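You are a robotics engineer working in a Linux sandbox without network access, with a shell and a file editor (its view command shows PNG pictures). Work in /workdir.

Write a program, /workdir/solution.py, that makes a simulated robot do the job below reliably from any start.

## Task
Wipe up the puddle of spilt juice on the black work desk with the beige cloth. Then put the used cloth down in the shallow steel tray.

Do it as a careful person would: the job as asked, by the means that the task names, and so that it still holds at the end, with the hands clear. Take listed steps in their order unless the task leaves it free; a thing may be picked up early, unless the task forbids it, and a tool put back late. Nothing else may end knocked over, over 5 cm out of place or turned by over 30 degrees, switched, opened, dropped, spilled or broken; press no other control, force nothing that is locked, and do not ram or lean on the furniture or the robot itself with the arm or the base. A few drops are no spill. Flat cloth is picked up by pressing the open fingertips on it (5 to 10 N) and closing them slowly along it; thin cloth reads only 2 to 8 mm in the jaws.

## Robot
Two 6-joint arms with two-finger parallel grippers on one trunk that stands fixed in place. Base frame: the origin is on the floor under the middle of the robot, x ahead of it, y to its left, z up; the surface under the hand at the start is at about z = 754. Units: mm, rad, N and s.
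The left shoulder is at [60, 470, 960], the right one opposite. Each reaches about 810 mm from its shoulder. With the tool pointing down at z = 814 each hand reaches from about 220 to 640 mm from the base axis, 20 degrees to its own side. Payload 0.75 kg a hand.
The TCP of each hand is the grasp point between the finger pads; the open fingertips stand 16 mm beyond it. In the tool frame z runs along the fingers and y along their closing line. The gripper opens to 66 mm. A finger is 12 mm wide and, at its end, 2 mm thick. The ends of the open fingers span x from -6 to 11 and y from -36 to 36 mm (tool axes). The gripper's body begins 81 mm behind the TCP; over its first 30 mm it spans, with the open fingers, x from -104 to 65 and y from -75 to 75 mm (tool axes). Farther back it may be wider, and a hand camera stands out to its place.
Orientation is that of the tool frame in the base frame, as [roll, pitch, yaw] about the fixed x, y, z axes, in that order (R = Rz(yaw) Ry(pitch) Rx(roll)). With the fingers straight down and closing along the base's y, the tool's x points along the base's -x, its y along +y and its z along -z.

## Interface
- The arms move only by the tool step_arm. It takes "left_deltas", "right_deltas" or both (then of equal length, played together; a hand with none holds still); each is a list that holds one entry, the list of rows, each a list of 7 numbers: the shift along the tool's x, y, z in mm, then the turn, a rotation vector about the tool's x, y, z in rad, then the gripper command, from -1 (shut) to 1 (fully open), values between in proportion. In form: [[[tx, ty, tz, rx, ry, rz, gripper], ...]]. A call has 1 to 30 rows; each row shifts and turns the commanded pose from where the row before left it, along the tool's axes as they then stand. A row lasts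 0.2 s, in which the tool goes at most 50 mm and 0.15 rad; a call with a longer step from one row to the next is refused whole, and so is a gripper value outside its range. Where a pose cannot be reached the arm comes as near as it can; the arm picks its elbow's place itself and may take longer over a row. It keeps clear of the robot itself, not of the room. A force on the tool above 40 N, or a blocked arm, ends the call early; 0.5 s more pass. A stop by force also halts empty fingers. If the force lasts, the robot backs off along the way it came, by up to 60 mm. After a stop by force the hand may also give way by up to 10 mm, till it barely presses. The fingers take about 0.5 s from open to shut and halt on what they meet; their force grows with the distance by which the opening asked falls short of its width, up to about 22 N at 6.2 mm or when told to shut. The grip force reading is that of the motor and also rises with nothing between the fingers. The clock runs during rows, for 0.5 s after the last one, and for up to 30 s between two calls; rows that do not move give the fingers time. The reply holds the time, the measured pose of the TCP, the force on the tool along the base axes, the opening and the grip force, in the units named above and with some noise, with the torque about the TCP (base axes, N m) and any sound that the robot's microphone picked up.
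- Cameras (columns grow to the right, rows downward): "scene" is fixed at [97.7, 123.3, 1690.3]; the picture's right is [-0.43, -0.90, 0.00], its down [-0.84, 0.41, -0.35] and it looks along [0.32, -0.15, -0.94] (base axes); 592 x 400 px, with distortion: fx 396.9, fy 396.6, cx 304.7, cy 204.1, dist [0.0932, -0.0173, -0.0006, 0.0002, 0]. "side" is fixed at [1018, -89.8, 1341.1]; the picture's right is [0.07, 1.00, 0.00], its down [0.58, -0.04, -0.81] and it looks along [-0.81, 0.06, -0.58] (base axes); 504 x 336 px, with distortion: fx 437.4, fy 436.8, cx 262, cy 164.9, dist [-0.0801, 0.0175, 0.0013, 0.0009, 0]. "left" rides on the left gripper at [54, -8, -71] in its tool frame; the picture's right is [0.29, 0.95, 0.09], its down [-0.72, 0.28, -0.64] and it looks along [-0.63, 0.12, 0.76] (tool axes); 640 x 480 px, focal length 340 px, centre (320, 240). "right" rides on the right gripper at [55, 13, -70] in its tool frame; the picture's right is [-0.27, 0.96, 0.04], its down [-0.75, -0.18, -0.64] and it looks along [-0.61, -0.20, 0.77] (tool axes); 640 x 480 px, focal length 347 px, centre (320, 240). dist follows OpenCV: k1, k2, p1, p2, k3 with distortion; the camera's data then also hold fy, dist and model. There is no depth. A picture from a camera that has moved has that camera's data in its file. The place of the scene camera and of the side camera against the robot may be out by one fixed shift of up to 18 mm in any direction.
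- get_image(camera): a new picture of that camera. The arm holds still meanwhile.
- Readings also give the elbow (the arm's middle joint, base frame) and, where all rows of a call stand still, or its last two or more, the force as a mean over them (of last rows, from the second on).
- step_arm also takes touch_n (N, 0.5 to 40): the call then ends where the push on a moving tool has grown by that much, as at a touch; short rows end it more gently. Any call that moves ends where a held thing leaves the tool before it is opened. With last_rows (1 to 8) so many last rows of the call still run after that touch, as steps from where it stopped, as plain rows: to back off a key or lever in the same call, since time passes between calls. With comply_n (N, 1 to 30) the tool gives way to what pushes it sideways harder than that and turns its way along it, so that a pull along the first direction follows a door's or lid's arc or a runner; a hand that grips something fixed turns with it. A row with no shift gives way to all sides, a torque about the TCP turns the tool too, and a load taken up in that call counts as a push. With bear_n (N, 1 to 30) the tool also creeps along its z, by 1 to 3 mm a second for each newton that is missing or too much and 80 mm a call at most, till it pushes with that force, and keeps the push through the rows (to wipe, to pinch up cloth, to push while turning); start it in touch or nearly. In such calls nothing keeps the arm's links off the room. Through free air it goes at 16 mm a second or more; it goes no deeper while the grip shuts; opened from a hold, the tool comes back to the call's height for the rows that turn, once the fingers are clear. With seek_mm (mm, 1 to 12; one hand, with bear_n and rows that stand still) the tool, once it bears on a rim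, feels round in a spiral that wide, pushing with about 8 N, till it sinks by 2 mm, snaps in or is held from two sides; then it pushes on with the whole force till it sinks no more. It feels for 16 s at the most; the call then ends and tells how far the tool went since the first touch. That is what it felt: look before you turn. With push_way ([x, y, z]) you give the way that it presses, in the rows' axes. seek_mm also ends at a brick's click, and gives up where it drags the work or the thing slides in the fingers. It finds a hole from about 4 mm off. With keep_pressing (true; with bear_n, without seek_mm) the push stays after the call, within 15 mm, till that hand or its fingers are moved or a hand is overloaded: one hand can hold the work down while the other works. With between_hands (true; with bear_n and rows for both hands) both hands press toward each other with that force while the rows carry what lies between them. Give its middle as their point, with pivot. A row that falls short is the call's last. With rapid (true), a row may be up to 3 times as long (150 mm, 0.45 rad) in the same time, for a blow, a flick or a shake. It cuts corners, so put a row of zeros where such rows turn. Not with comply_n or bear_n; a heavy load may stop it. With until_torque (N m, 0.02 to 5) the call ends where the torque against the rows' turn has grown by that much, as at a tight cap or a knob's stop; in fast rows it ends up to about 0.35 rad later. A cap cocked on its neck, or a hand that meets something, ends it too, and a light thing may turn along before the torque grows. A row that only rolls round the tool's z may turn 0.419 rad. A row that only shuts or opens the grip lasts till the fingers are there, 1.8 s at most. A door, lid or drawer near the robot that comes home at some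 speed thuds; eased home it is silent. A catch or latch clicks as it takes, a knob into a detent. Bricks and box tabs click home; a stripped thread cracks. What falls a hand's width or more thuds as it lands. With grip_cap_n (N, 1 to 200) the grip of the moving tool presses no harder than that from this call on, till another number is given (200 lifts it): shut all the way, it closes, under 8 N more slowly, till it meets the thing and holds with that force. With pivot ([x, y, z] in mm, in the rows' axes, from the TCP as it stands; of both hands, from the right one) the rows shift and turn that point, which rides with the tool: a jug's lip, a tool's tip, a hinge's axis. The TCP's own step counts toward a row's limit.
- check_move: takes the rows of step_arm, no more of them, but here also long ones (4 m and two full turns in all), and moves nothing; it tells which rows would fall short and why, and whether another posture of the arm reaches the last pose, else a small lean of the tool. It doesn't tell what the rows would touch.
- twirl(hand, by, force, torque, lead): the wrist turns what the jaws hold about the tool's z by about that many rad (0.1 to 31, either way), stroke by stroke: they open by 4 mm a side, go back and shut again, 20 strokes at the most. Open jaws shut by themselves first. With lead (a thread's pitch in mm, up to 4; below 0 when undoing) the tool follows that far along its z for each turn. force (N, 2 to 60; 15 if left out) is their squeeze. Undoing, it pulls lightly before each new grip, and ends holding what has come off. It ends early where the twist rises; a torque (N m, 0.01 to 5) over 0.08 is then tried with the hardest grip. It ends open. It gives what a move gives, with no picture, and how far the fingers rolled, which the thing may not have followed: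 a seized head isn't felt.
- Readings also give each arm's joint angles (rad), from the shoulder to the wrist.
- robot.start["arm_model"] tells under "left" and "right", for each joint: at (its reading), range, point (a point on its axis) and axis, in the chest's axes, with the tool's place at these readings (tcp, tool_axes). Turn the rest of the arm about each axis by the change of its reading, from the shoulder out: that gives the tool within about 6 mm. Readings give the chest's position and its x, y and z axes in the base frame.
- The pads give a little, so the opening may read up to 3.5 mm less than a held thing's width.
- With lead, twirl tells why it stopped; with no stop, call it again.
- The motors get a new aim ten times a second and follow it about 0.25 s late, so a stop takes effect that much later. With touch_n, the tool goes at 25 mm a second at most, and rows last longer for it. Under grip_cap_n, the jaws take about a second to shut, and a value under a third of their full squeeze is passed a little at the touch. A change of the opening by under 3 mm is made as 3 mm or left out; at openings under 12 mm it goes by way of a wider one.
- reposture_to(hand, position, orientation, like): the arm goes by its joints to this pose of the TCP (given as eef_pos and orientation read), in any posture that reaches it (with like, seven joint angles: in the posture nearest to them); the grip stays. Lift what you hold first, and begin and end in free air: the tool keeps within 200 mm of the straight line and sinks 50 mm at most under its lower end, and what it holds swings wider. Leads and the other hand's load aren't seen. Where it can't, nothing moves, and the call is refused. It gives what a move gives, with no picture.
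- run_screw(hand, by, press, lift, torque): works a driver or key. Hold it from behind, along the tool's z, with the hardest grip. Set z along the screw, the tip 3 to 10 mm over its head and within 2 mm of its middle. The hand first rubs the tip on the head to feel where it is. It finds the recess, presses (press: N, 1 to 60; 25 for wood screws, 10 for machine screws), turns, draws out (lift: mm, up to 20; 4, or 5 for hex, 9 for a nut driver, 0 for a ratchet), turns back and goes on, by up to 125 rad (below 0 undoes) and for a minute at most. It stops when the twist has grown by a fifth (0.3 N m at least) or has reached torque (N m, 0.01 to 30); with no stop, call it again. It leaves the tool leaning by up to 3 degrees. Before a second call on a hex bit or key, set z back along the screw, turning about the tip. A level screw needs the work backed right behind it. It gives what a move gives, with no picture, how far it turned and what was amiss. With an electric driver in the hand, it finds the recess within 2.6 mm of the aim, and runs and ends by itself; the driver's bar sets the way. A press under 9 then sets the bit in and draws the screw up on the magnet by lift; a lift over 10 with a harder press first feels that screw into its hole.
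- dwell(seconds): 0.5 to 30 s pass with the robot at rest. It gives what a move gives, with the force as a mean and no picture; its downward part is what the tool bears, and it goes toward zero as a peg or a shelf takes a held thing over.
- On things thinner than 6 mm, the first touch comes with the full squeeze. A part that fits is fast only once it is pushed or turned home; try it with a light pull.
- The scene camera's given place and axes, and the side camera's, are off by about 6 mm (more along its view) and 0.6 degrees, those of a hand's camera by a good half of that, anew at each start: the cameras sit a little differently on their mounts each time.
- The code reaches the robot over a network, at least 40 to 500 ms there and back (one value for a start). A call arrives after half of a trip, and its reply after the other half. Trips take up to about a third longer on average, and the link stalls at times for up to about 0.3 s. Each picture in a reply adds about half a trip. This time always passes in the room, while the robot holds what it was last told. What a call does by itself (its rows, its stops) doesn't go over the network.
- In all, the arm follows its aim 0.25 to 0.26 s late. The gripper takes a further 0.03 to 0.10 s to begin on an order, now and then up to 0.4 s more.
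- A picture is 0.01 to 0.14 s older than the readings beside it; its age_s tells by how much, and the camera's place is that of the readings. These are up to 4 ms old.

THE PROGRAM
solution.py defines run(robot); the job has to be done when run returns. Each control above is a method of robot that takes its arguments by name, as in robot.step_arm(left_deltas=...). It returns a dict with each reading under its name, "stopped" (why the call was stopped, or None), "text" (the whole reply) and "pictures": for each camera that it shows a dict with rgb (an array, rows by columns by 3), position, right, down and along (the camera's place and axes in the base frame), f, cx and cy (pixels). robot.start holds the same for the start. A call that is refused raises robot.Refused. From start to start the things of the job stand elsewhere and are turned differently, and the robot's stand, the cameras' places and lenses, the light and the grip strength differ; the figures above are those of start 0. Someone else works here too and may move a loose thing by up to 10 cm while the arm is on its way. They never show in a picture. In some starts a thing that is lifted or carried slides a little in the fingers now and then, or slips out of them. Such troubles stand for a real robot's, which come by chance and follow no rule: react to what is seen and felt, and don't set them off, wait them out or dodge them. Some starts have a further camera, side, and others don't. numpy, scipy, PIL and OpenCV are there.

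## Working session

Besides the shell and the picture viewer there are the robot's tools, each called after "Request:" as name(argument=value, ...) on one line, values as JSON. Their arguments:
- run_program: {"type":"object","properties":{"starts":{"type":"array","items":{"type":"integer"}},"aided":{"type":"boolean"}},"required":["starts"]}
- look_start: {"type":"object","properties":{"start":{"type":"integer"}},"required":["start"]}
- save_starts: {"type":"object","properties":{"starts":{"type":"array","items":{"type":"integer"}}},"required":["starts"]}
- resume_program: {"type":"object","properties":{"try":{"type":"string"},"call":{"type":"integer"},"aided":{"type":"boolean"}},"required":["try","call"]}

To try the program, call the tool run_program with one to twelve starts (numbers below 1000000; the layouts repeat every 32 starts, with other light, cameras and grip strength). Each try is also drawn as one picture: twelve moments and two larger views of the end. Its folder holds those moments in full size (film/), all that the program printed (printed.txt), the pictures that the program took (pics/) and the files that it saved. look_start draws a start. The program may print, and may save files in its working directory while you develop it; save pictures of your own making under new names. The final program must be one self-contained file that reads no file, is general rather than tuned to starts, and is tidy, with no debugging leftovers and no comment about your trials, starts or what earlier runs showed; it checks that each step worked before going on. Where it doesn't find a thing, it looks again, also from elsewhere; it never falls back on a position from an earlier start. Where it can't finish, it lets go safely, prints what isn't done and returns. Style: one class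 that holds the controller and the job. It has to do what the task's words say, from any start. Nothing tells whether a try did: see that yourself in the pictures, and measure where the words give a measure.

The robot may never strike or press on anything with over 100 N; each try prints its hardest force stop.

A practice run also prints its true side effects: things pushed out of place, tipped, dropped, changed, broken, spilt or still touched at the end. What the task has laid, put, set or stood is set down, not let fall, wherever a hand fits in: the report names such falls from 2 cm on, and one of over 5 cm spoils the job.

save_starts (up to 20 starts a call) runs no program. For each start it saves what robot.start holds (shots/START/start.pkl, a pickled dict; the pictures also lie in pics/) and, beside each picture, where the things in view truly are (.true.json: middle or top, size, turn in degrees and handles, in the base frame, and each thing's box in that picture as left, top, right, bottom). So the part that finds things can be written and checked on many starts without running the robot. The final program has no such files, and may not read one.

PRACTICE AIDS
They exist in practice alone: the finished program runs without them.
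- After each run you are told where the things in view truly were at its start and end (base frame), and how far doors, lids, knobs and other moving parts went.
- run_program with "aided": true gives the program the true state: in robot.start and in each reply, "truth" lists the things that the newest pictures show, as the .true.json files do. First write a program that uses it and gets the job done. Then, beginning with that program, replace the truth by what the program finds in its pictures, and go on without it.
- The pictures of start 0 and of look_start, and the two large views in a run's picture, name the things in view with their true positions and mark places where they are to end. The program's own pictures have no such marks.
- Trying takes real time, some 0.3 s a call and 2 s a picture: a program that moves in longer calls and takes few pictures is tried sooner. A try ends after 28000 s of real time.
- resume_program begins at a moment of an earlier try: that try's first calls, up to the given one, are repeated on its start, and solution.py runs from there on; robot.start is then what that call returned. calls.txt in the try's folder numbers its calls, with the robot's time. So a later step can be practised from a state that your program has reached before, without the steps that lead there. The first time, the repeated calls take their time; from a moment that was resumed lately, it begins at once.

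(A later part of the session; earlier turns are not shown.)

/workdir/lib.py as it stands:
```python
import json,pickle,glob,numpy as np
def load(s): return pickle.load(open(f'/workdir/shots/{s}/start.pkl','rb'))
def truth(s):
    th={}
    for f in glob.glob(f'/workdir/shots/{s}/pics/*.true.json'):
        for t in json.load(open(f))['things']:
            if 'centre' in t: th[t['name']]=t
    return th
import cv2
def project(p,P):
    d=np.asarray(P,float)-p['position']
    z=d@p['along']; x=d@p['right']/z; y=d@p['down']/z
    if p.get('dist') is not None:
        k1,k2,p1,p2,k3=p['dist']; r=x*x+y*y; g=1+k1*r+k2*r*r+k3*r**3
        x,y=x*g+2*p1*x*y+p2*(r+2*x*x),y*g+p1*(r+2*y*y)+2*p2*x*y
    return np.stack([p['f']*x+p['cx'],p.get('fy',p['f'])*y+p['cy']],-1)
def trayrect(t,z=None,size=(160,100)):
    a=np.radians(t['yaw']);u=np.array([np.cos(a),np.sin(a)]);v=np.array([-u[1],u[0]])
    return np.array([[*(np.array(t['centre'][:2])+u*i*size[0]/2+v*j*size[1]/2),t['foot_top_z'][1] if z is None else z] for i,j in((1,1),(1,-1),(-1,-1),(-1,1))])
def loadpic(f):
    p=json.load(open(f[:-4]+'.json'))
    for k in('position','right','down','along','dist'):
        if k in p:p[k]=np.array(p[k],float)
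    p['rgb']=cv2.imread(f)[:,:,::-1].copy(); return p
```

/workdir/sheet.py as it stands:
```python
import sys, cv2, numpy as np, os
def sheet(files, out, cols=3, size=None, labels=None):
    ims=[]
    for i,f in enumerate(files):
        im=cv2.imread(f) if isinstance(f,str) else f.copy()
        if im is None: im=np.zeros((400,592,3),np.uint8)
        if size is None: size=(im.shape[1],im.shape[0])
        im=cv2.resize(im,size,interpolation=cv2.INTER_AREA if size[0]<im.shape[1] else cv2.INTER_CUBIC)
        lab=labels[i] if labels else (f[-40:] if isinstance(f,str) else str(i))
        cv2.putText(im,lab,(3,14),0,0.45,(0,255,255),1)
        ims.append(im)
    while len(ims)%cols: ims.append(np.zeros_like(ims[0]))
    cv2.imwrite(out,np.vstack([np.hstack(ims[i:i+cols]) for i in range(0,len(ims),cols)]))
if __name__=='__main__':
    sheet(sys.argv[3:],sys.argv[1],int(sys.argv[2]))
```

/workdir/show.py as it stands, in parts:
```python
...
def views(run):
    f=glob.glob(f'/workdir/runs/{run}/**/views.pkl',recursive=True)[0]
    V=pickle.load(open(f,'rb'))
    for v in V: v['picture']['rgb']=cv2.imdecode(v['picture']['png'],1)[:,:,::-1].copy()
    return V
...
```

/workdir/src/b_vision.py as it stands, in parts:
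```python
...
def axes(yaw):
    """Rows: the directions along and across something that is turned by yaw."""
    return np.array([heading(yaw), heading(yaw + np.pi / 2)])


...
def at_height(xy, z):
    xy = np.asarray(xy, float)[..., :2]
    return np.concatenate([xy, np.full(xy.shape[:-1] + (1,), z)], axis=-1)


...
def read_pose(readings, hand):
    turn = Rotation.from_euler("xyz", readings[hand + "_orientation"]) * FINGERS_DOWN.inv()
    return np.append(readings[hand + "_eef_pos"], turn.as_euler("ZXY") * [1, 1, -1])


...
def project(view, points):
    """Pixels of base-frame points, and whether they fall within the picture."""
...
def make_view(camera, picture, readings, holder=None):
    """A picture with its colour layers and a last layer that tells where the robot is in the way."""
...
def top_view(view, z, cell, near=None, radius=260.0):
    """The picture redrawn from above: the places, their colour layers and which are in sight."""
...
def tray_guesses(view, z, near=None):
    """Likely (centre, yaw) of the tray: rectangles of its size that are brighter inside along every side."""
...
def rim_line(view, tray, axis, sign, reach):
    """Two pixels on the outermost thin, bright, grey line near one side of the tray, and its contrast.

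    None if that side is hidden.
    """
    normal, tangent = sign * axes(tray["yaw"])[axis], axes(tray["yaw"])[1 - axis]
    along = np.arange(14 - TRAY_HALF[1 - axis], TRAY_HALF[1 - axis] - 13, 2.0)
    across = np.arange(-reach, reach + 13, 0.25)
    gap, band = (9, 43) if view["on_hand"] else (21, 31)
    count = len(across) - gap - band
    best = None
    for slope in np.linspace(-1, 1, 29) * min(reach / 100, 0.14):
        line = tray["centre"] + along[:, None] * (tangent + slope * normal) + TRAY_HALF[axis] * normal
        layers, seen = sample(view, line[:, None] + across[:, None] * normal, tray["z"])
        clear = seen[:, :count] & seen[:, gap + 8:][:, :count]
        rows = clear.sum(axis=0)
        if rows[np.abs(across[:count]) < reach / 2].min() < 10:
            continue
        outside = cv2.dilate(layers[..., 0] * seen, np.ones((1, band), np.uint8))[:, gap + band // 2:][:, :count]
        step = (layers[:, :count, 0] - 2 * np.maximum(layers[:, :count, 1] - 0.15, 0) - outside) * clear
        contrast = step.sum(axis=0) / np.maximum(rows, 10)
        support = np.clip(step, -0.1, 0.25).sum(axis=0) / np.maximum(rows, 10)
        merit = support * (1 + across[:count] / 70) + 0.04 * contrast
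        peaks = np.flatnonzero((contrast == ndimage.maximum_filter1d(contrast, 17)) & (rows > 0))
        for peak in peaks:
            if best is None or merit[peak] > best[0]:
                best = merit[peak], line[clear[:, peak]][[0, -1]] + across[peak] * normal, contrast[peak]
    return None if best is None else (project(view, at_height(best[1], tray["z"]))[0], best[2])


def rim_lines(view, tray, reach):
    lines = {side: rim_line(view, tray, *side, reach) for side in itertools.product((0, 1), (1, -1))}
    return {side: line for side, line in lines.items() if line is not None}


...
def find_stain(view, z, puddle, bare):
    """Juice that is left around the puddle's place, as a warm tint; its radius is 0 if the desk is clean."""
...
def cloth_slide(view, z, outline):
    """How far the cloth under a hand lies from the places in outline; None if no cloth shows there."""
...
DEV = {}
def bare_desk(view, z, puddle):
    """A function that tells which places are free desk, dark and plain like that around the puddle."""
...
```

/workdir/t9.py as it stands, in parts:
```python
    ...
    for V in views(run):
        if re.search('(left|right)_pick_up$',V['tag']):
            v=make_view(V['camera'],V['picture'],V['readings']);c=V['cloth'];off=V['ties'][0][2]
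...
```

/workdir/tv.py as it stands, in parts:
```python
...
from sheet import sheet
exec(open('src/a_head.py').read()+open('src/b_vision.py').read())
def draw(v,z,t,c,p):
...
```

```bash
cd /workdir && ALL=1 python3 tv.py scene | cut -c1-170
```

```text
  0 tray sc=0.84 e=1.5 w=1 [439.  73.] -12.0 | cloth sc=2.35 w=1 [175. 158.] [6. 6.] | pud sc=3.46 w=1 r=34 [ 331. -155.] d=236 BAD
  1 tray sc=1.22 e=1.9 w=1 [7. 2.] -0.4 | cloth sc=2.15 w=0 [175. 153.] [15. 19.] | pud sc=3.55 w=1 r=34 [ 356. -162.] d=235 
  2 NO TRAY | cloth sc=2.48 w=1 [165. 148.] [-7. 11.] | pud sc=2.51 w=0 r=25 [391. -94.] d=235 BAD
  3 tray sc=1.46 e=0.3 w=1 [-5.  4.] 0.1 | cloth sc=2.42 w=1 [170. 153.] [-2.  4.] | pud sc=3.57 w=1 r=34 [ 486. -435.] d=234 
  4 tray sc=1.37 e=0.9 w=1 [ 7. -1.] 0.7 | cloth sc=2.35 w=0 [177. 160.] [15.  4.] | pud sc=3.56 w=1 r=35 [355. -91.] d=237 
  5 tray sc=0.96 e=1.6 w=0 [ -3. -12.] -0.1 | cloth sc=2.35 w=0 [173. 154.] [ 5. -5.] | pud sc=3.49 w=1 r=34 [ 219. -280.] d=231 
  6 tray sc=1.07 e=0.8 w=0 [-1. -6.] -0.4 | cloth sc=2.41 w=1 [169. 156.] [-6.  1.] | pud sc=3.46 w=1 r=34 [395. -39.] d=230 
  7 tray sc=1.43 e=0.5 w=1 [-19.  -1.] -0.7 | cloth sc=2.26 w=0 [173. 157.] [-11.  14.] | pud sc=3.41 w=1 r=34 [326. -49.] d=240 
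  8 tray sc=1.47 e=0.2 w=1 | cloth sc=2.43 w=1 [169. 152.] | pud sc=3.51 w=1 r=34 [766. 515.] d=234 
  9 tray sc=1.47 e=0.2 w=1 [-0.  9.] -0.2 | cloth sc=2.30 w=1 [174. 158.] [-0.  3.] | pud sc=3.43 w=1 r=35 [ 362. -129.] d=237 
 10 tray sc=1.03 e=1.2 w=0 [-12.   9.] -1.3 | cloth sc=2.29 w=1 [180. 155.] [-10.   0.] | pud sc=3.13 w=1 r=33 [ 365. -106.] d=239 
 11 tray sc=1.45 e=0.3 w=1 [-15.  -1.] 0.1 | cloth sc=2.46 w=1 [170. 154.] [-16.   1.] | pud sc=3.56 w=1 r=34 [398. -51.] d=233 
 12 tray sc=1.43 e=0.5 w=1 [-9. -2.] 0.3 | cloth sc=2.39 w=1 [168. 153.] [-15.   8.] | pud sc=3.56 w=1 r=34 [ 381. -100.] d=230 
 13 tray sc=1.02 e=1.2 w=0 [-13. -14.] -0.5 | cloth sc=2.41 w=1 [165. 151.] [-19.  -6.] | pud sc=3.41 w=1 r=35 [416. -46.] d=227 
 14 tray sc=1.43 e=0.4 w=1 [-0. -8.] 0.8 | cloth sc=2.15 w=1 [177. 160.] [ -0. -17.] | pud sc=3.53 w=1 r=35 [ 279. -862.] d=238 
 15 tray sc=1.43 e=0.5 w=1 [ 9. -3.] -0.5 | cloth sc=2.38 w=1 [175. 152.] [10.  1.] | pud sc=3.29 w=1 r=34 [ 410. -125.] d=233 
 16 tray sc=1.38 e=0.8 w=1 [18. -7.] -0.7 | cloth sc=1.68 w=0 [151. 104.] [28. 30.] | pud sc=3.49 w=1 r=35 [ 436. -129.] d=238 BAD
 17 tray sc=1.37 e=0.9 w=1 [1. 2.] -0.0 | cloth sc=2.35 w=0 [172. 158.] [7. 2.] | pud sc=3.56 w=1 r=36 [ 416. -106.] d=239 
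 18 NO TRAY | cloth sc=2.45 w=0 [178. 155.] [24.  7.] | pud sc=3.54 w=1 r=35 [398. -74.] d=236 BAD
 19 tray sc=1.45 e=0.3 w=1 [-14.  -8.] 0.3 | cloth sc=2.22 w=1 [175. 155.] [-14.  -6.] | pud sc=3.12 w=1 r=33 [418. -68.] d=231 
 20 tray sc=1.42 e=0.5 w=1 [-6. -5.] -0.4 | cloth sc=2.27 w=1 [174. 156.] [-5.  6.] | pud sc=3.27 w=1 r=32 [ 366. -332.] d=229 
 21 tray sc=1.15 e=0.4 w=0 [ -9. -13.] -0.2 | cloth sc=2.44 w=1 [172. 154.] [-8. -9.] | pud sc=3.54 w=1 r=35 [360. -80.] d=233 
 22 tray sc=1.33 e=1.2 w=1 | cloth sc=2.41 w=1 [172. 157.] [23. -4.] | pud sc=3.36 w=1 r=33 [ 175. -846.] d=233 
 23 tray sc=1.41 e=0.6 w=1 [-10.   7.] -0.1 | cloth sc=2.42 w=1 [169. 151.] [-7. 15.] | pud sc=3.03 w=1 r=34 [386. -98.] d=230 
 24 tray sc=1.35 e=1.0 w=1 [ 2. 23.] -0.2 | cloth sc=2.08 w=0 [171. 155.] [ 9. 43.] | pud sc=3.49 w=1 r=34 [429. -98.] d=238 BAD
 25 tray sc=1.42 e=0.5 w=1 [ -2. -10.] 0.0 | cloth sc=2.42 w=1 [172. 150.] [-4. -7.] | pud sc=3.25 w=1 r=34 [ 419. -130.] d=232 
 26 tray sc=1.13 e=0.4 w=0 [15. -3.] -0.4 | cloth sc=2.46 w=0 [171. 151.] [13.  3.] | pud sc=3.46 w=1 r=33 [361. -66.] d=231 
 27 tray sc=1.39 e=0.8 w=1 [ 7. -3.] -0.5 | cloth sc=2.38 w=1 [171. 155.] [ 7. -2.] | pud sc=3.53 w=1 r=34 [ 440. -112.] d=233 
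 28 tray sc=1.00 e=0.7 w=0 [6. 7.] -0.6 | cloth sc=2.33 w=0 [177. 155.] [ 7. 18.] | pud sc=3.59 w=1 r=37 [  -88. -1051.] d=1098 BAD
 29 tray sc=1.04 e=1.1 w=0 [ 19. -17.] 0.1 | cloth sc=2.44 w=0 [176. 152.] [ 21. -17.] | pud sc=3.50 w=0 r=35 [ 396. -156.] d=235 
 30 tray sc=1.38 e=0.8 w=1 [ 6. -7.] -0.9 | cloth sc=2.41 w=1 [173. 150.] [ 4. -8.] | pud sc=3.57 w=1 r=35 [ 298. -844.] d=235 
 31 tray sc=1.37 e=0.9 w=1 [-4.  2.] 0.0 | cloth sc=1.15 w=1 [136.  86.] [ 71. 216.] | pud sc=3.55 w=1 r=34 [355. -95.] d=301 BAD
 32 tray sc=1.33 e=1.1 w=1 [ 0. 10.] -0.4 | cloth sc=2.35 w=0 [174. 158.] [12. 24.] | pud sc=3.54 w=1 r=35 [ 332. -146.] d=236 
 33 tray sc=1.23 e=1.5 w=1 [3. 0.] 0.1 | cloth sc=2.36 w=0 [172. 152.] [7. 5.] | pud sc=3.54 w=1 r=34 [ 356. -162.] d=234 
 34 tray sc=1.38 e=0.8 w=1 [10. -0.] 0.9 | cloth sc=2.46 w=1 [170. 152.] [12.  3.] | pud sc=3.16 w=1 r=32 [ 409. -111.] d=233 
 35 tray sc=1.40 e=0.7 w=1 [17. -7.] -0.7 | cloth sc=2.31 w=1 [170. 152.] [12. -6.] | pud sc=3.08 w=1 r=35 [425. -75.] d=232 
 37 tray sc=1.43 e=0.5 w=1 [-2.  3.] -0.6 | cloth sc=1.55 w=0 [118. 108.] [30. 31.] | pud sc=3.44 w=1 r=34 [391. -25.] d=260 BAD
 40 tray sc=1.33 e=1.1 w=1 [  7. -12.] -0.3 | cloth sc=2.48 w=1 [169. 151.] [ 5. -8.] | pud sc=3.41 w=1 r=36 [416. -41.] d=231 
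 46 tray sc=1.14 e=0.4 w=0 [ 3. 18.] 0.4 | cloth sc=2.27 w=0 [178. 157.] [ 4. 32.] | pud sc=3.41 w=0 r=35 [438. -46.] d=232 
 72 tray sc=1.40 e=0.7 w=1 [-3. -0.] -1.0 | cloth sc=2.40 w=0 [170. 151.] [-8. -2.] | pud sc=3.48 w=1 r=34 [401. -32.] d=234 
100 tray sc=1.40 e=0.7 w=1 [-14.   0.] 0.1 | cloth sc=2.41 w=0 [173. 157.] [-15.  15.] | pud sc=3.37 w=1 r=34 [331. -82.] d=230 
101 tray sc=1.26 e=1.6 w=1 [ 2. -6.] -0.5 | cloth sc=2.48 w=0 [172. 156.] [6. 1.] NO PUDDLE BAD
102 tray sc=1.43 e=0.4 w=1 [-9. 21.] -0.8 | cloth sc=2.23 w=0 [172. 158.] [-1. 37.] | pud sc=3.50 w=1 r=34 [388. -15.] d=238 
103 NO TRAY | cloth sc=2.39 w=0 [170. 157.] [-7. 14.] | pud sc=3.47 w=1 r=35 [340. -42.] d=231 BAD
104 tray sc=1.27 e=1.5 w=1 [-5. -6.] -0.4 | cloth sc=2.47 w=0 [170. 154.] [-3. -1.] NO PUDDLE BAD
105 tray sc=1.33 e=1.2 w=1 [  3. -23.] 0.4 | cloth sc=2.37 w=1 [173. 158.] [  8. -23.] NO PUDDLE BAD
106 NO TRAY | cloth sc=2.36 w=0 [175. 157.] [23.  9.] | pud sc=3.52 w=1 r=35 [ 388. -111.] d=242 BAD
107 tray sc=1.43 e=0.5 w=1 [-10.   1.] 0.4 | cloth sc=2.46 w=0 [177. 148.] [-5.  2.] | pud sc=3.38 w=1 r=35 [405. -52.] d=235 
108 tray sc=1.44 e=0.4 w=1 [ 4. -6.] 0.1 | cloth sc=2.43 w=0 [172. 152.] [ 5. -2.] | pud sc=3.59 w=1 r=35 [ 396. -109.] d=234 
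109 tray sc=1.38 e=0.8 w=1 [-14.  15.] -0.6 | cloth sc=2.42 w=0 [166. 150.] [-19.   8.] | pud sc=3.10 w=1 r=36 [415. -25.] d=232 
110 tray sc=1.40 e=0.7 w=1 [-9. 10.] 0.9 | cloth sc=2.39 w=1 [175. 157.] [-1. 10.] | pud sc=3.53 w=1 r=35 [432. -54.] d=235 
111 tray sc=1.42 e=0.5 w=1 [ -0. -13.] -1.1 | cloth sc=2.35 w=1 [175. 152.] [ -4. -17.] | pud sc=3.31 w=1 r=34 [ 398. -138.] d=234 
112 tray sc=1.05 e=1.0 w=0 [12. -9.] 0.3 | cloth sc=2.42 w=1 [169. 153.] [13. -5.] | pud sc=3.22 w=1 r=35 [ 435. -130.] d=233 
113 tray sc=1.02 e=1.2 w=0 [-4.  3.] 0.3 | cloth sc=2.48 w=1 [165. 150.] [-4.  9.] | pud sc=3.42 w=1 r=34 [ 414. -102.] d=231 
114 tray sc=1.19 e=1.0 w=1 [-18.  -4.] 0.6 | cloth sc=2.44 w=1 [172. 148.] [-21.  -3.] | pud sc=3.57 w=1 r=34 [309. -79.] d=232 
115 tray sc=1.02 e=1.2 w=0 [ -1. -10.] 0.6 | cloth sc=2.40 w=1 [170. 152.] [-3. -7.] NO PUDDLE BAD
116 tray sc=1.14 e=0.4 w=0 [14.  0.] 0.0 | cloth sc=2.40 w=1 [171. 154.] [17. -1.] | pud sc=3.53 w=1 r=35 [ 532. -174.] d=235 
117 tray sc=1.17 e=0.2 w=0 [-5. -1.] -0.3 | cloth sc=2.47 w=1 [172. 153.] [-5.  6.] | pud sc=3.57 w=1 r=35 [365. -65.] d=231 
118 NO TRAY | cloth sc=2.35 w=0 [178. 158.] [30. -8.] | pud sc=3.55 w=1 r=35 [ 415. -116.] d=243 BAD
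119 tray sc=1.43 e=0.5 w=1 [-11.  -1.] -0.4 | cloth sc=2.46 w=1 [166. 149.] [-13.   9.] | pud sc=3.44 w=1 r=33 [ 380. -105.] d=230 
120 tray sc=1.30 e=1.3 w=1 [-16.  -4.] -0.1 | cloth sc=2.53 w=0 [167. 152.] [-18.  -1.] NO PUDDLE BAD
121 NO TRAY | cloth sc=2.48 w=0 [175. 152.] [ 1. -3.] | pud sc=3.45 w=0 r=35 [ 419. -129.] d=235 BAD
122 tray sc=1.30 e=1.3 w=1 | cloth sc=2.38 w=1 [174. 155.] [ 21. -29.] | pud sc=3.59 w=1 r=36 [ 342. -840.] d=239 
123 tray sc=1.45 e=0.4 w=1 [ 7. 13.] 0.3 | cloth sc=1.97 w=0 [177. 158.] [20. 39.] | pud sc=3.36 w=0 r=34 [444. -94.] d=235 BAD
124 tray sc=1.16 e=0.2 w=0 [-17.   0.] 0.7 | cloth sc=2.34 w=1 [172. 155.] [-16.   2.] | pud sc=2.84 w=1 r=33 [316. -81.] d=233 
125 tray sc=1.47 e=0.2 w=1 | cloth sc=2.37 w=1 [176. 153.] [-0. 13.] | pud sc=3.45 w=1 r=33 [ 489. -662.] d=239 
126 tray sc=1.09 e=0.7 w=0 [-4. 10.] 0.5 | cloth sc=1.52 w=0 [109. 101.] [45. 40.] | pud sc=3.53 w=1 r=35 [ 356. -111.] d=267 BAD
127 tray sc=1.29 e=1.4 w=1 [-19.  16.] -0.2 | cloth sc=2.40 w=0 [168. 151.] [-19.  17.] | pud sc=3.56 w=1 r=35 [342. -81.] d=234 
128 tray sc=1.31 e=1.3 w=1 [ 9. 17.] -0.5 | cloth sc=2.48 w=1 [169. 151.] [ 1. 24.] | pud sc=3.41 w=1 r=32 [ 335. -139.] d=228 
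129 tray sc=0.84 e=2.2 w=1 [-20.  -2.] 1.1 | cloth sc=2.41 w=1 [172. 152.] [-7. -2.] | pud sc=3.56 w=1 r=35 [ 344. -166.] d=234 
130 tray sc=1.41 e=0.6 w=1 [-11.   9.] 1.0 | cloth sc=2.43 w=0 [172. 155.] [-3.  8.] | pud sc=3.53 w=1 r=35 [ 388. -109.] d=237 
131 NO TRAY | cloth sc=2.43 w=1 [170. 155.] [ -2. -12.] | pud sc=3.16 w=1 r=34 [409. -82.] d=232 BAD
132 tray sc=1.41 e=0.6 w=1 [-5. 10.] 0.6 | cloth sc=2.41 w=0 [178. 146.] [-11.  27.] | pud sc=3.56 w=1 r=34 [342. -75.] d=222 
133 tray sc=1.43 e=0.5 w=1 | cloth sc=2.48 w=0 [170. 151.] | pud sc=3.49 w=0 r=35 [390. -31.] d=231 
134 tray sc=1.38 e=0.8 w=1 [  3. -13.] -0.6 | cloth sc=2.43 w=0 [172. 154.] [  0. -11.] | pud sc=3.45 w=1 r=35 [400. -49.] d=232 
135 tray sc=1.44 e=0.4 w=1 [-11. -11.] 0.5 | cloth sc=2.21 w=1 [180. 163.] [ -5. -21.] | pud sc=3.50 w=1 r=35 [ 492. -731.] d=238 
136 tray sc=1.44 e=0.4 w=1 | cloth sc=2.36 w=1 [172. 154.] | pud sc=3.45 w=1 r=34 [754. 505.] d=234 
137 tray sc=1.17 e=0.2 w=0 [ 6. 20.] 0.3 | cloth sc=2.45 w=0 [176. 147.] [ 1. 22.] | pud sc=3.55 w=1 r=36 [ 370. -118.] d=228 
138 tray sc=1.09 e=0.7 w=0 | cloth sc=2.37 w=0 [177. 150.] | pud sc=3.57 w=1 r=34 [ 369. -108.] d=232 
139 tray sc=1.41 e=0.6 w=1 [ 12. -22.] 0.2 | cloth sc=2.41 w=0 [169. 156.] [  1. -14.] | pud sc=3.21 w=1 r=33 [424. -71.] d=223 
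[0.02340987 0.73011037 0.11567505 0.02325449] 20 of 80
```

```bash
cd /workdir && python3 tv.py scene 0 28 2 18 103 106 118 121 131 129 5 31 >/dev/null
```

```text
(no output)
```

View /workdir/view/a.png

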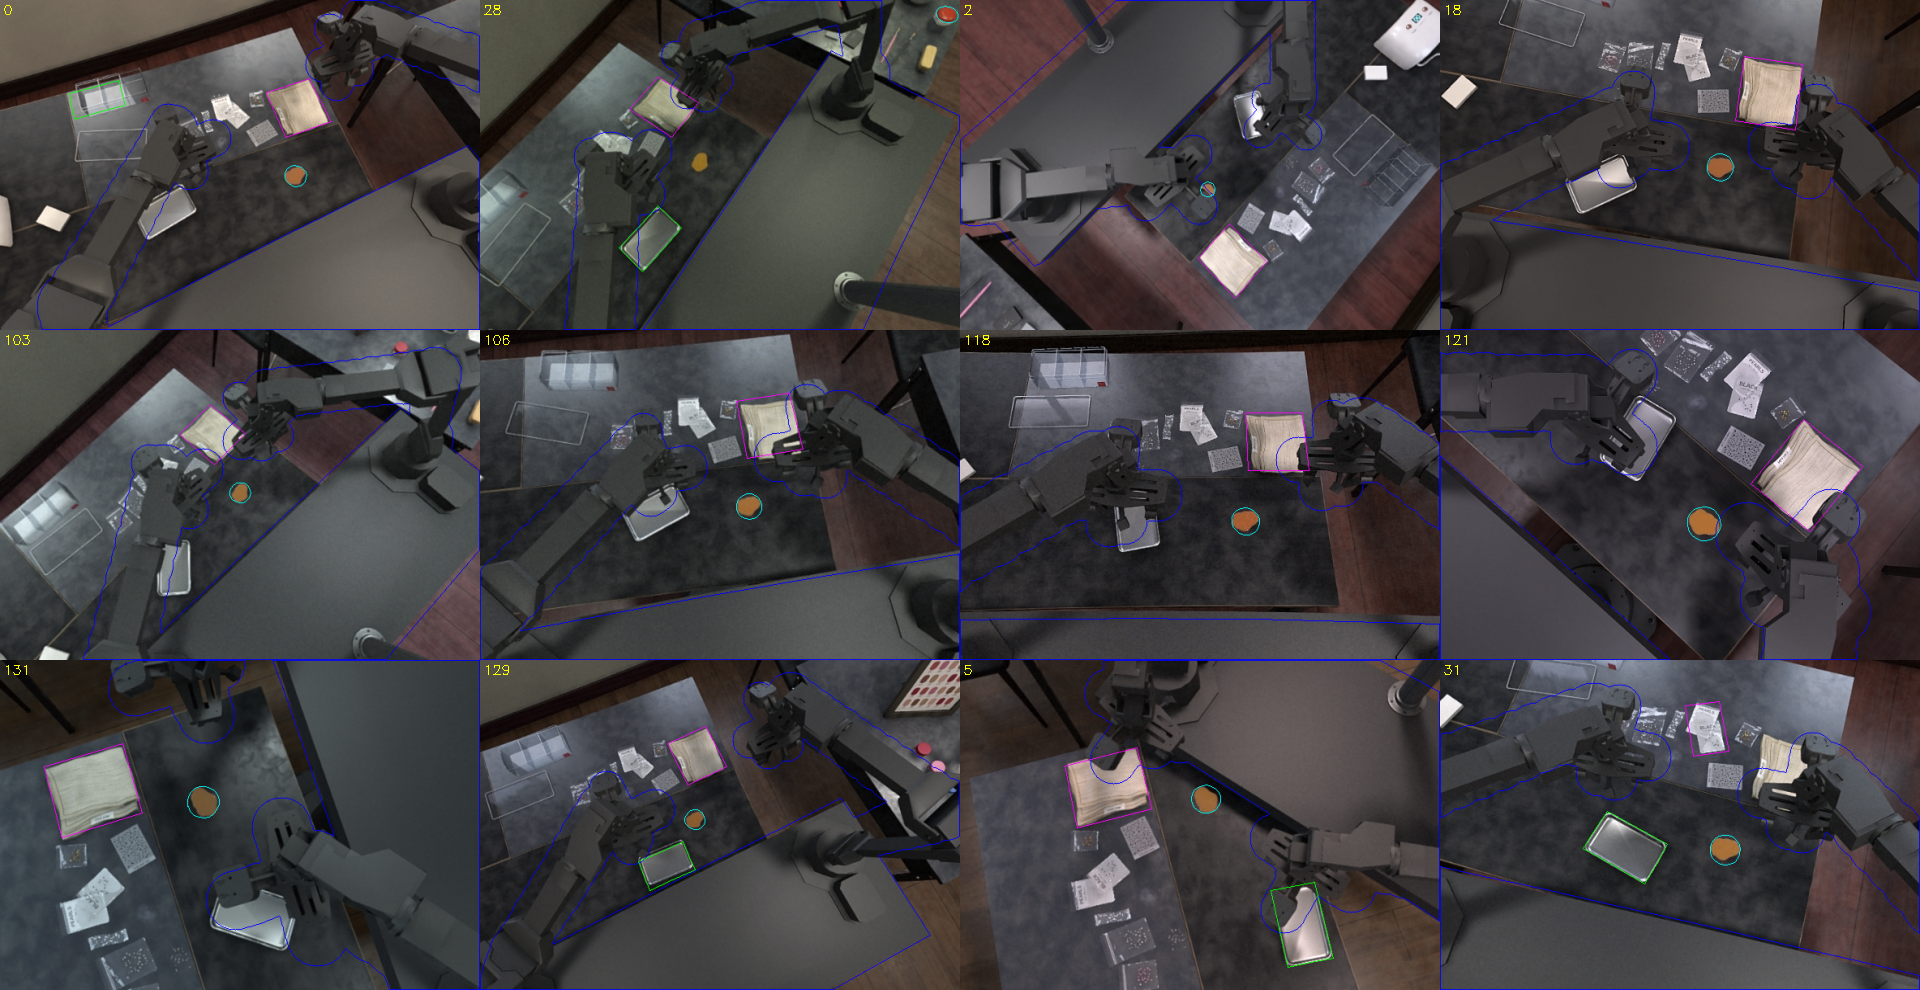

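```bash
cd /workdir && cp -r src /tmp/src_bak1 && python3 - <<'E'
s=open('src/b_vision.py').read()
s=s.replace("merit = support * (1 + across[:count] / 70) + 0.04 * contrast","merit = support * (1 + view[\"on_hand\"] * across[:count] / 70) + 0.04 * contrast")
open('src/b_vision.py','w').write(s)
E
ALL=1 python3 tv.py scene | cut -c1-52 | paste - - - | cut -c1-170
cat > t10.py <<'E'
import sys,re
from show import views,crop
exec(open('tv.py').read().split("if __name__")[0])
ims=[];labs=[]
for run in sys.argv[1:]:
    VV=views(run)
    B=[V for V in VV if re.search('scene_survey$',V['tag'])][0]
    bare=bare_desk(make_view('scene',B['picture'],B['readings']),750.,B['puddle'])
    for V in VV:
        if re.search('scene_(wipe|put_in_tray$|check)',V['tag']):
            v=make_view('scene',V['picture'],V['readings'],V['holder'])
            DEV.clear();st=find_stain(v,750.,V['puddle'],bare)
            print(run,V['tag'],st and {k:np.round(x,3).tolist() for k,x in st.items()},DEV and (round(DEV['noise'],4),round(DEV['peak'],3)))
            if not DEV: continue
            g,l,seen=top_view(v,750.,2.5,V['puddle']['centre'],150)
            px=project(v,at_height(g,750))[0].astype(np.float32)
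            rgb=cv2.remap(v['rgb'],px,None,1)[:,:,::-1]
            ims.append(np.hstack([np.clip(rgb*1.9,0,255).astype(np.uint8),cv2.applyColorMap(np.clip((DEV['tint']+0.03)/0.13*255,0,255).astype(np.uint8),cv2.COLORMAP_JET)]));labs.append(run+' '+V['tag'][:3]+f" r={st['radius']:.0f} pk={DEV['peak']:.3f}")
sheet(ims,'view/b.png',4,(440,220),labs)
E
python3 t10.py 009_start13 009_start8 009_start20 009_start5
```

```text
  0 tray sc=0.81 e=1.7 w=1 [439.  73.] -11.9 | cloth	  1 tray sc=1.35 e=1.0 w=1 [7. 2.] -0.3 | cloth sc=2	  2 NO TRAY | cloth sc=2.48 w=1 [165. 148.] [-7. 11.
  3 tray sc=1.46 e=0.3 w=1 [-5.  4.] 0.1 | cloth sc=	  4 tray sc=1.43 e=0.5 w=1 [ 7. -2.] 0.6 | cloth sc=	  5 tray sc=1.14 e=0.4 w=0 [ -3. -12.] -0.2 | cloth 
  6 tray sc=1.07 e=0.8 w=0 [-1. -6.] -0.4 | cloth sc	  7 tray sc=1.45 e=0.4 w=1 [-19.  -1.] -0.5 | cloth 	  8 tray sc=1.45 e=0.3 w=1 | cloth sc=2.43 w=1 [169.
  9 tray sc=1.46 e=0.3 w=1 [-0.  9.] -0.1 | cloth sc	 10 tray sc=1.18 e=0.1 w=0 [-12.   9.] -0.9 | cloth 	 11 tray sc=1.45 e=0.4 w=1 [-14.  -1.] 0.2 | cloth s
 12 tray sc=1.43 e=0.5 w=1 [-9. -2.] 0.4 | cloth sc=	 13 tray sc=1.08 e=0.8 w=0 [-13. -14.] -0.2 | cloth 	 14 tray sc=1.45 e=0.3 w=1 [-0. -8.] 1.0 | cloth sc=
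 15 tray sc=1.40 e=0.6 w=1 [ 9. -3.] -0.6 | cloth sc	 16 tray sc=1.43 e=0.5 w=1 [18. -7.] -0.7 | cloth sc	 17 tray sc=1.46 e=0.3 w=1 [1. 2.] -0.2 | cloth sc=2
 18 NO TRAY | cloth sc=2.45 w=0 [178. 155.] [24.  7.	 19 tray sc=1.45 e=0.3 w=1 [-14.  -8.] 0.3 | cloth s	 20 tray sc=1.39 e=0.7 w=1 [-6. -5.] -0.2 | cloth sc
 21 tray sc=1.15 e=0.3 w=0 [ -9. -13.] -0.2 | cloth 	 22 tray sc=1.39 e=0.7 w=1 | cloth sc=2.41 w=1 [172.	 23 tray sc=1.44 e=0.4 w=1 [-9.  7.] 0.0 | cloth sc=
 24 tray sc=1.35 e=1.0 w=1 [ 2. 23.] -0.2 | cloth sc	 25 tray sc=1.43 e=0.4 w=1 [ -2. -10.] 0.0 | cloth s	 26 tray sc=1.12 e=0.5 w=0 [15. -3.] -0.1 | cloth sc
 27 tray sc=1.42 e=0.6 w=1 [ 7. -3.] -0.3 | cloth sc	 28 tray sc=1.06 e=0.5 w=0 [6. 7.] -0.2 | cloth sc=2	 29 tray sc=1.14 e=0.4 w=0 [ 20. -17.] -0.5 | cloth 
 30 tray sc=1.40 e=0.7 w=1 [ 6. -7.] -0.8 | cloth sc	 31 tray sc=1.42 e=0.6 w=1 [-4.  2.] -0.0 | cloth sc	 32 tray sc=1.29 e=1.4 w=1 [ 0. 10.] -0.1 | cloth sc
 33 tray sc=1.34 e=0.8 w=1 [3. 0.] 0.3 | cloth sc=2.	 34 tray sc=1.46 e=0.3 w=1 [10.  0.] 0.8 | cloth sc=	 35 tray sc=1.43 e=0.5 w=1 [17. -7.] -0.4 | cloth sc
 37 tray sc=1.44 e=0.4 w=1 [-2.  3.] -1.0 | cloth sc	 40 tray sc=1.35 e=1.0 w=1 [  7. -12.] -0.3 | cloth 	 46 tray sc=1.15 e=0.3 w=0 [ 3. 18.] 0.3 | cloth sc=
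 72 tray sc=1.41 e=0.6 w=1 [-3. -0.] -1.1 | cloth sc	100 tray sc=1.39 e=0.7 w=1 [-14.   0.] -0.0 | cloth 	101 tray sc=1.45 e=0.3 w=1 [ 2. -6.] -0.2 | cloth sc
102 tray sc=1.45 e=0.4 w=1 [-9. 20.] -0.6 | cloth sc	103 NO TRAY | cloth sc=2.39 w=0 [170. 157.] [-7. 14.	104 tray sc=1.38 e=0.8 w=1 [-5. -6.] -0.2 | cloth sc
105 tray sc=1.36 e=1.0 w=1 [  3. -23.] 0.4 | cloth s	106 NO TRAY | cloth sc=2.36 w=0 [175. 157.] [23.  9.	107 tray sc=1.43 e=0.5 w=1 [-10.   1.] 0.4 | cloth s
108 tray sc=1.44 e=0.4 w=1 [ 4. -6.] 0.1 | cloth sc=	109 tray sc=1.45 e=0.4 w=1 [-14.  15.] -0.3 | cloth 	110 tray sc=1.42 e=0.5 w=1 [-9. 10.] 1.0 | cloth sc=
111 tray sc=1.40 e=0.7 w=1 [  0. -13.] -1.1 | cloth 	112 tray sc=1.06 e=0.9 w=0 [11. -9.] 0.4 | cloth sc=	113 tray sc=1.15 e=0.4 w=0 [-3.  3.] -0.0 | cloth sc
114 NO TRAY | cloth sc=2.44 w=1 [172. 148.] [-21.  -	115 tray sc=1.14 e=0.4 w=0 [-1. -9.] -0.0 | cloth sc	116 tray sc=1.16 e=0.2 w=0 [14.  0.] 0.4 | cloth sc=
117 tray sc=1.14 e=0.4 w=0 [-4. -1.] -0.3 | cloth sc	118 NO TRAY | cloth sc=2.35 w=0 [178. 158.] [30. -8.	119 tray sc=1.44 e=0.4 w=1 [-11.  -1.] -0.4 | cloth 
120 tray sc=1.35 e=1.0 w=1 [-16.  -4.] -0.0 | cloth 	121 NO TRAY | cloth sc=2.48 w=0 [175. 152.] [ 1. -3.	122 tray sc=1.37 e=0.9 w=1 | cloth sc=2.38 w=1 [174.
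123 tray sc=1.44 e=0.4 w=1 [ 7. 13.] 0.1 | cloth sc=	124 tray sc=1.16 e=0.3 w=0 [-17.   1.] 0.8 | cloth s	125 tray sc=1.47 e=0.2 w=1 | cloth sc=2.37 w=1 [176.
126 tray sc=1.16 e=0.3 w=0 [-4. 10.] -0.1 | cloth sc	127 tray sc=1.36 e=0.9 w=1 [-19.  15.] -0.3 | cloth 	128 tray sc=1.25 e=1.7 w=1 [ 9. 17.] -0.5 | cloth sc
129 tray sc=1.43 e=0.5 w=1 [-7. -2.] -0.9 | cloth sc	130 tray sc=1.43 e=0.4 w=1 [-11.   9.] 0.7 | cloth s	131 NO TRAY | cloth sc=2.43 w=1 [170. 155.] [ -2. -1
132 tray sc=1.44 e=0.4 w=1 [-5. 10.] 0.3 | cloth sc=	133 tray sc=1.45 e=0.3 w=1 | cloth sc=2.48 w=0 [170.	134 tray sc=1.38 e=0.8 w=1 [  3. -13.] -0.6 | cloth 
135 tray sc=1.43 e=0.5 w=1 [-11. -11.] 0.4 | cloth s	136 tray sc=1.45 e=0.3 w=1 | cloth sc=2.36 w=1 [172.	137 tray sc=1.17 e=0.2 w=0 [ 6. 20.] 0.3 | cloth sc=
138 tray sc=1.16 e=0.3 w=0 | cloth sc=2.37 w=0 [177.	139 tray sc=1.42 e=0.5 w=1 [ 12. -22.] 0.2 | cloth s	[0.02243732 0.70222192 0.10988833 0.0220021 ] 21 of 
009_start13 049_scene_wipe-locate {'centre': [406.25, -31.25], 'radius': 50.203, 'tint': 0.086} (np.float64(0.0048), np.float64(0.086))
009_start13 087_scene_put_in_tray {'centre': [415.0, -46.25], 'radius': 0.0, 'tint': 0.0} (np.float64(0.0052), np.float64(0.01))
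009_start8 043_scene_wipe-locate {'centre': [765.391, 532.138], 'radius': 34.863, 'tint': 0.056} (np.float64(0.0043), np.float64(0.056))
009_start8 056_scene_put_in_tray {'centre': [766.25, 515.0], 'radius': 0.0, 'tint': 0.0} (np.float64(0.0043), np.float64(0.008))
009_start20 055_scene_wipe-locate {'centre': [371.654, -318.87], 'radius': 46.235, 'tint': 0.144} (np.float64(0.0049), np.float64(0.144))
009_start20 076_scene_wipe-locate {'centre': [366.25, -332.5], 'radius': 0.0, 'tint': 0.0} (np.float64(0.0049), np.float64(0.015))
009_start20 089_scene_put_in_tray {'centre': [366.25, -332.5], 'radius': 0.0, 'tint': 0.0} (np.float64(0.0031), np.float64(0.009))
009_start5 050_scene_wipe-locate {'centre': [202.5, -276.25], 'radius': 36.785, 'tint': 0.212} (np.float64(0.0061), np.float64(0.212))
009_start5 067_scene_wipe-locate {'centre': [218.75, -280.0], 'radius': 0.0, 'tint': 0.0} (np.float64(0.0054), np.float64(0.023))
009_start5 080_scene_put_in_tray {'centre': [218.75, -280.0], 'radius': 0.0, 'tint': 0.0} (np.float64(0.0074), np.float64(0.039))
```

View /workdir/view/b.png

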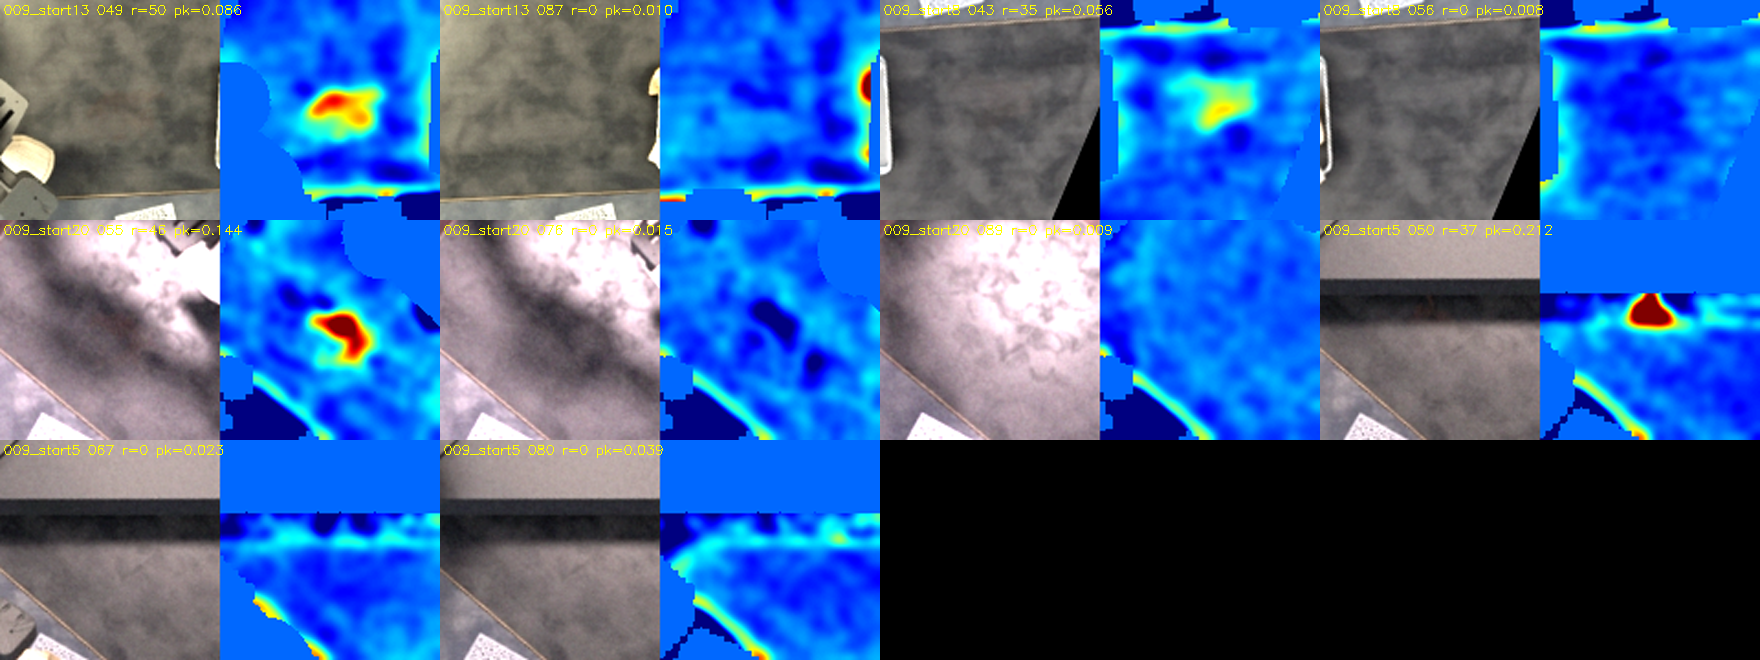

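```bash
cd /workdir && cat > t11.py <<'E'
import sys,re
from show import views,crop
exec(open('tv.py').read().split("if __name__")[0])
for run in sys.argv[1:]:
    for V in views(run):
        if re.search('(left|right)_pick_up$',V['tag']):
            v=make_view(V['camera'],V['picture'],V['readings']);c=V['cloth'];off=V['ties'][0][2]
            p=read_pose(V['readings'],V['camera'])
            A=axes(p[3]);o=[]
            for d in [(0,0),(30,0),(-30,0),(0,30),(0,-30),(60,0),(-60,0),(0,60),(0,-60),(100,0),(-100,0),(0,100),(0,-100),(70,70),(-70,-70),(-70,70),(70,-70)]:
                r=cloth_slide(v,V['desk'],c['places']+off-np.array(d)@A)
                o.append(f"{d}:{None if r is None else tuple((A@r).round().astype(int).tolist())}".replace(' ',''))
            print(run,V['tag'][:3],round(p[2]),np.degrees(p[5]).round(),*o)
E
python3 t11.py 009_start13 009_start8 009_start20 009_start5; python3 t9.py 009_start13 009_start8 009_start20 009_start5
python3 - <<'E'
exec(open('/workdir/tv.py').read().split("if __name__")[0])
d=load(114);v=make_view('scene',d['pictures']['scene'],d)
g=tray_guesses(v,750.);print(g,truth(114)['steel tool tray']['centre'])
tray=dict(centre=g[0][0],yaw=g[0][1],z=767.)
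L=rim_lines(v,tray,9.)
im=cv2.resize(v['rgb'][:,:,::-1],None,fx=6,fy=6,interpolation=cv2.INTER_CUBIC)
for k,(px,c) in L.items(): cv2.line(im,*map(tuple,((px+.5)*6).astype(int).tolist()),(0,0,255),1);print(k,c)
u=(project(v,at_height(tray['centre'],767))[0]*6).astype(int)
cv2.imwrite('view/b.png',im[u[1]-250:u[1]+250,u[0]-250:u[0]+250])
E
```

```text
009_start13 020 801 32.0 (0,0):(-4,6) (30,0):(26,7) (-30,0):(-35,4) (0,30):(-6,36) (0,-30):(-8,-24) (60,0):(56,3) (-60,0):(-65,8) (0,60):(-7,66) (0,-60):(-6,-55) (100,0):None (-100,0):None (0,100):(-8,107) (0,-100):None (70,70):(64,73) (-70,-70):None (-70,70):(-77,74) (70,-70):None
009_start13 063 801 6.0 (0,0):(16,-20) (30,0):(41,-21) (-30,0):(6,-24) (0,30):(35,3) (0,-30):(14,-38) (60,0):(69,-19) (-60,0):(-26,-24) (0,60):(17,51) (0,-60):(21,-69) (100,0):(115,-11) (-100,0):(-85,-8) (0,100):None (0,-100):None (70,70):None (-70,-70):None (-70,70):None (70,-70):None
009_start8 019 802 0.0 (0,0):(0,0) (30,0):(30,3) (-30,0):(-30,2) (0,30):(2,30) (0,-30):(3,-30) (60,0):(60,1) (-60,0):(-60,4) (0,60):(-1,60) (0,-60):(1,-55) (100,0):None (-100,0):None (0,100):(2,100) (0,-100):(3,-100) (70,70):None (-70,-70):None (-70,70):(-70,70) (70,-70):None
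009_start20 019 800 -0.0 (0,0):(-6,8) (30,0):(26,8) (-30,0):(-35,10) (0,30):(-7,40) (0,-30):(-2,-21) (60,0):(54,6) (-60,0):(-67,10) (0,60):(-4,68) (0,-60):(-5,-49) (100,0):None (-100,0):None (0,100):(-7,111) (0,-100):None (70,70):None (-70,-70):None (-70,70):(-75,74) (70,-70):None
009_start5 019 802 0.0 (0,0):(16,-26) (30,0):(48,-25) (-30,0):(-13,-24) (0,30):(15,6) (0,-30):(17,-51) (60,0):None (-60,0):(-45,-25) (0,60):(17,34) (0,-60):(18,-83) (100,0):None (-100,0):None (0,100):(17,73) (0,-100):None (70,70):None (-70,-70):(-54,-91) (-70,70):(-53,47) (70,-70):None
[(array([223.0315623 , 205.72212548]), np.float64(-0.9599310885968813)), (array([627.20722706, 417.45931969]), np.float64(-1.7453292519943295)), (array([558.75, 184.  ]), np.float64(-1.5707963267948966)), (array([ 510.21482565, -194.99599814]), np.float64(-0.08726646259971647)), (array([595.57115927,  -5.09261895]), np.float64(-1.8325957145940461))] [241.0, 216.0, 764.0]
(0, 1) 0.9619281556871202
(0, -1) 1.1826459099264706
(1, 1) 0.5335996223218513
(1, -1) 0.5449709770007011
```

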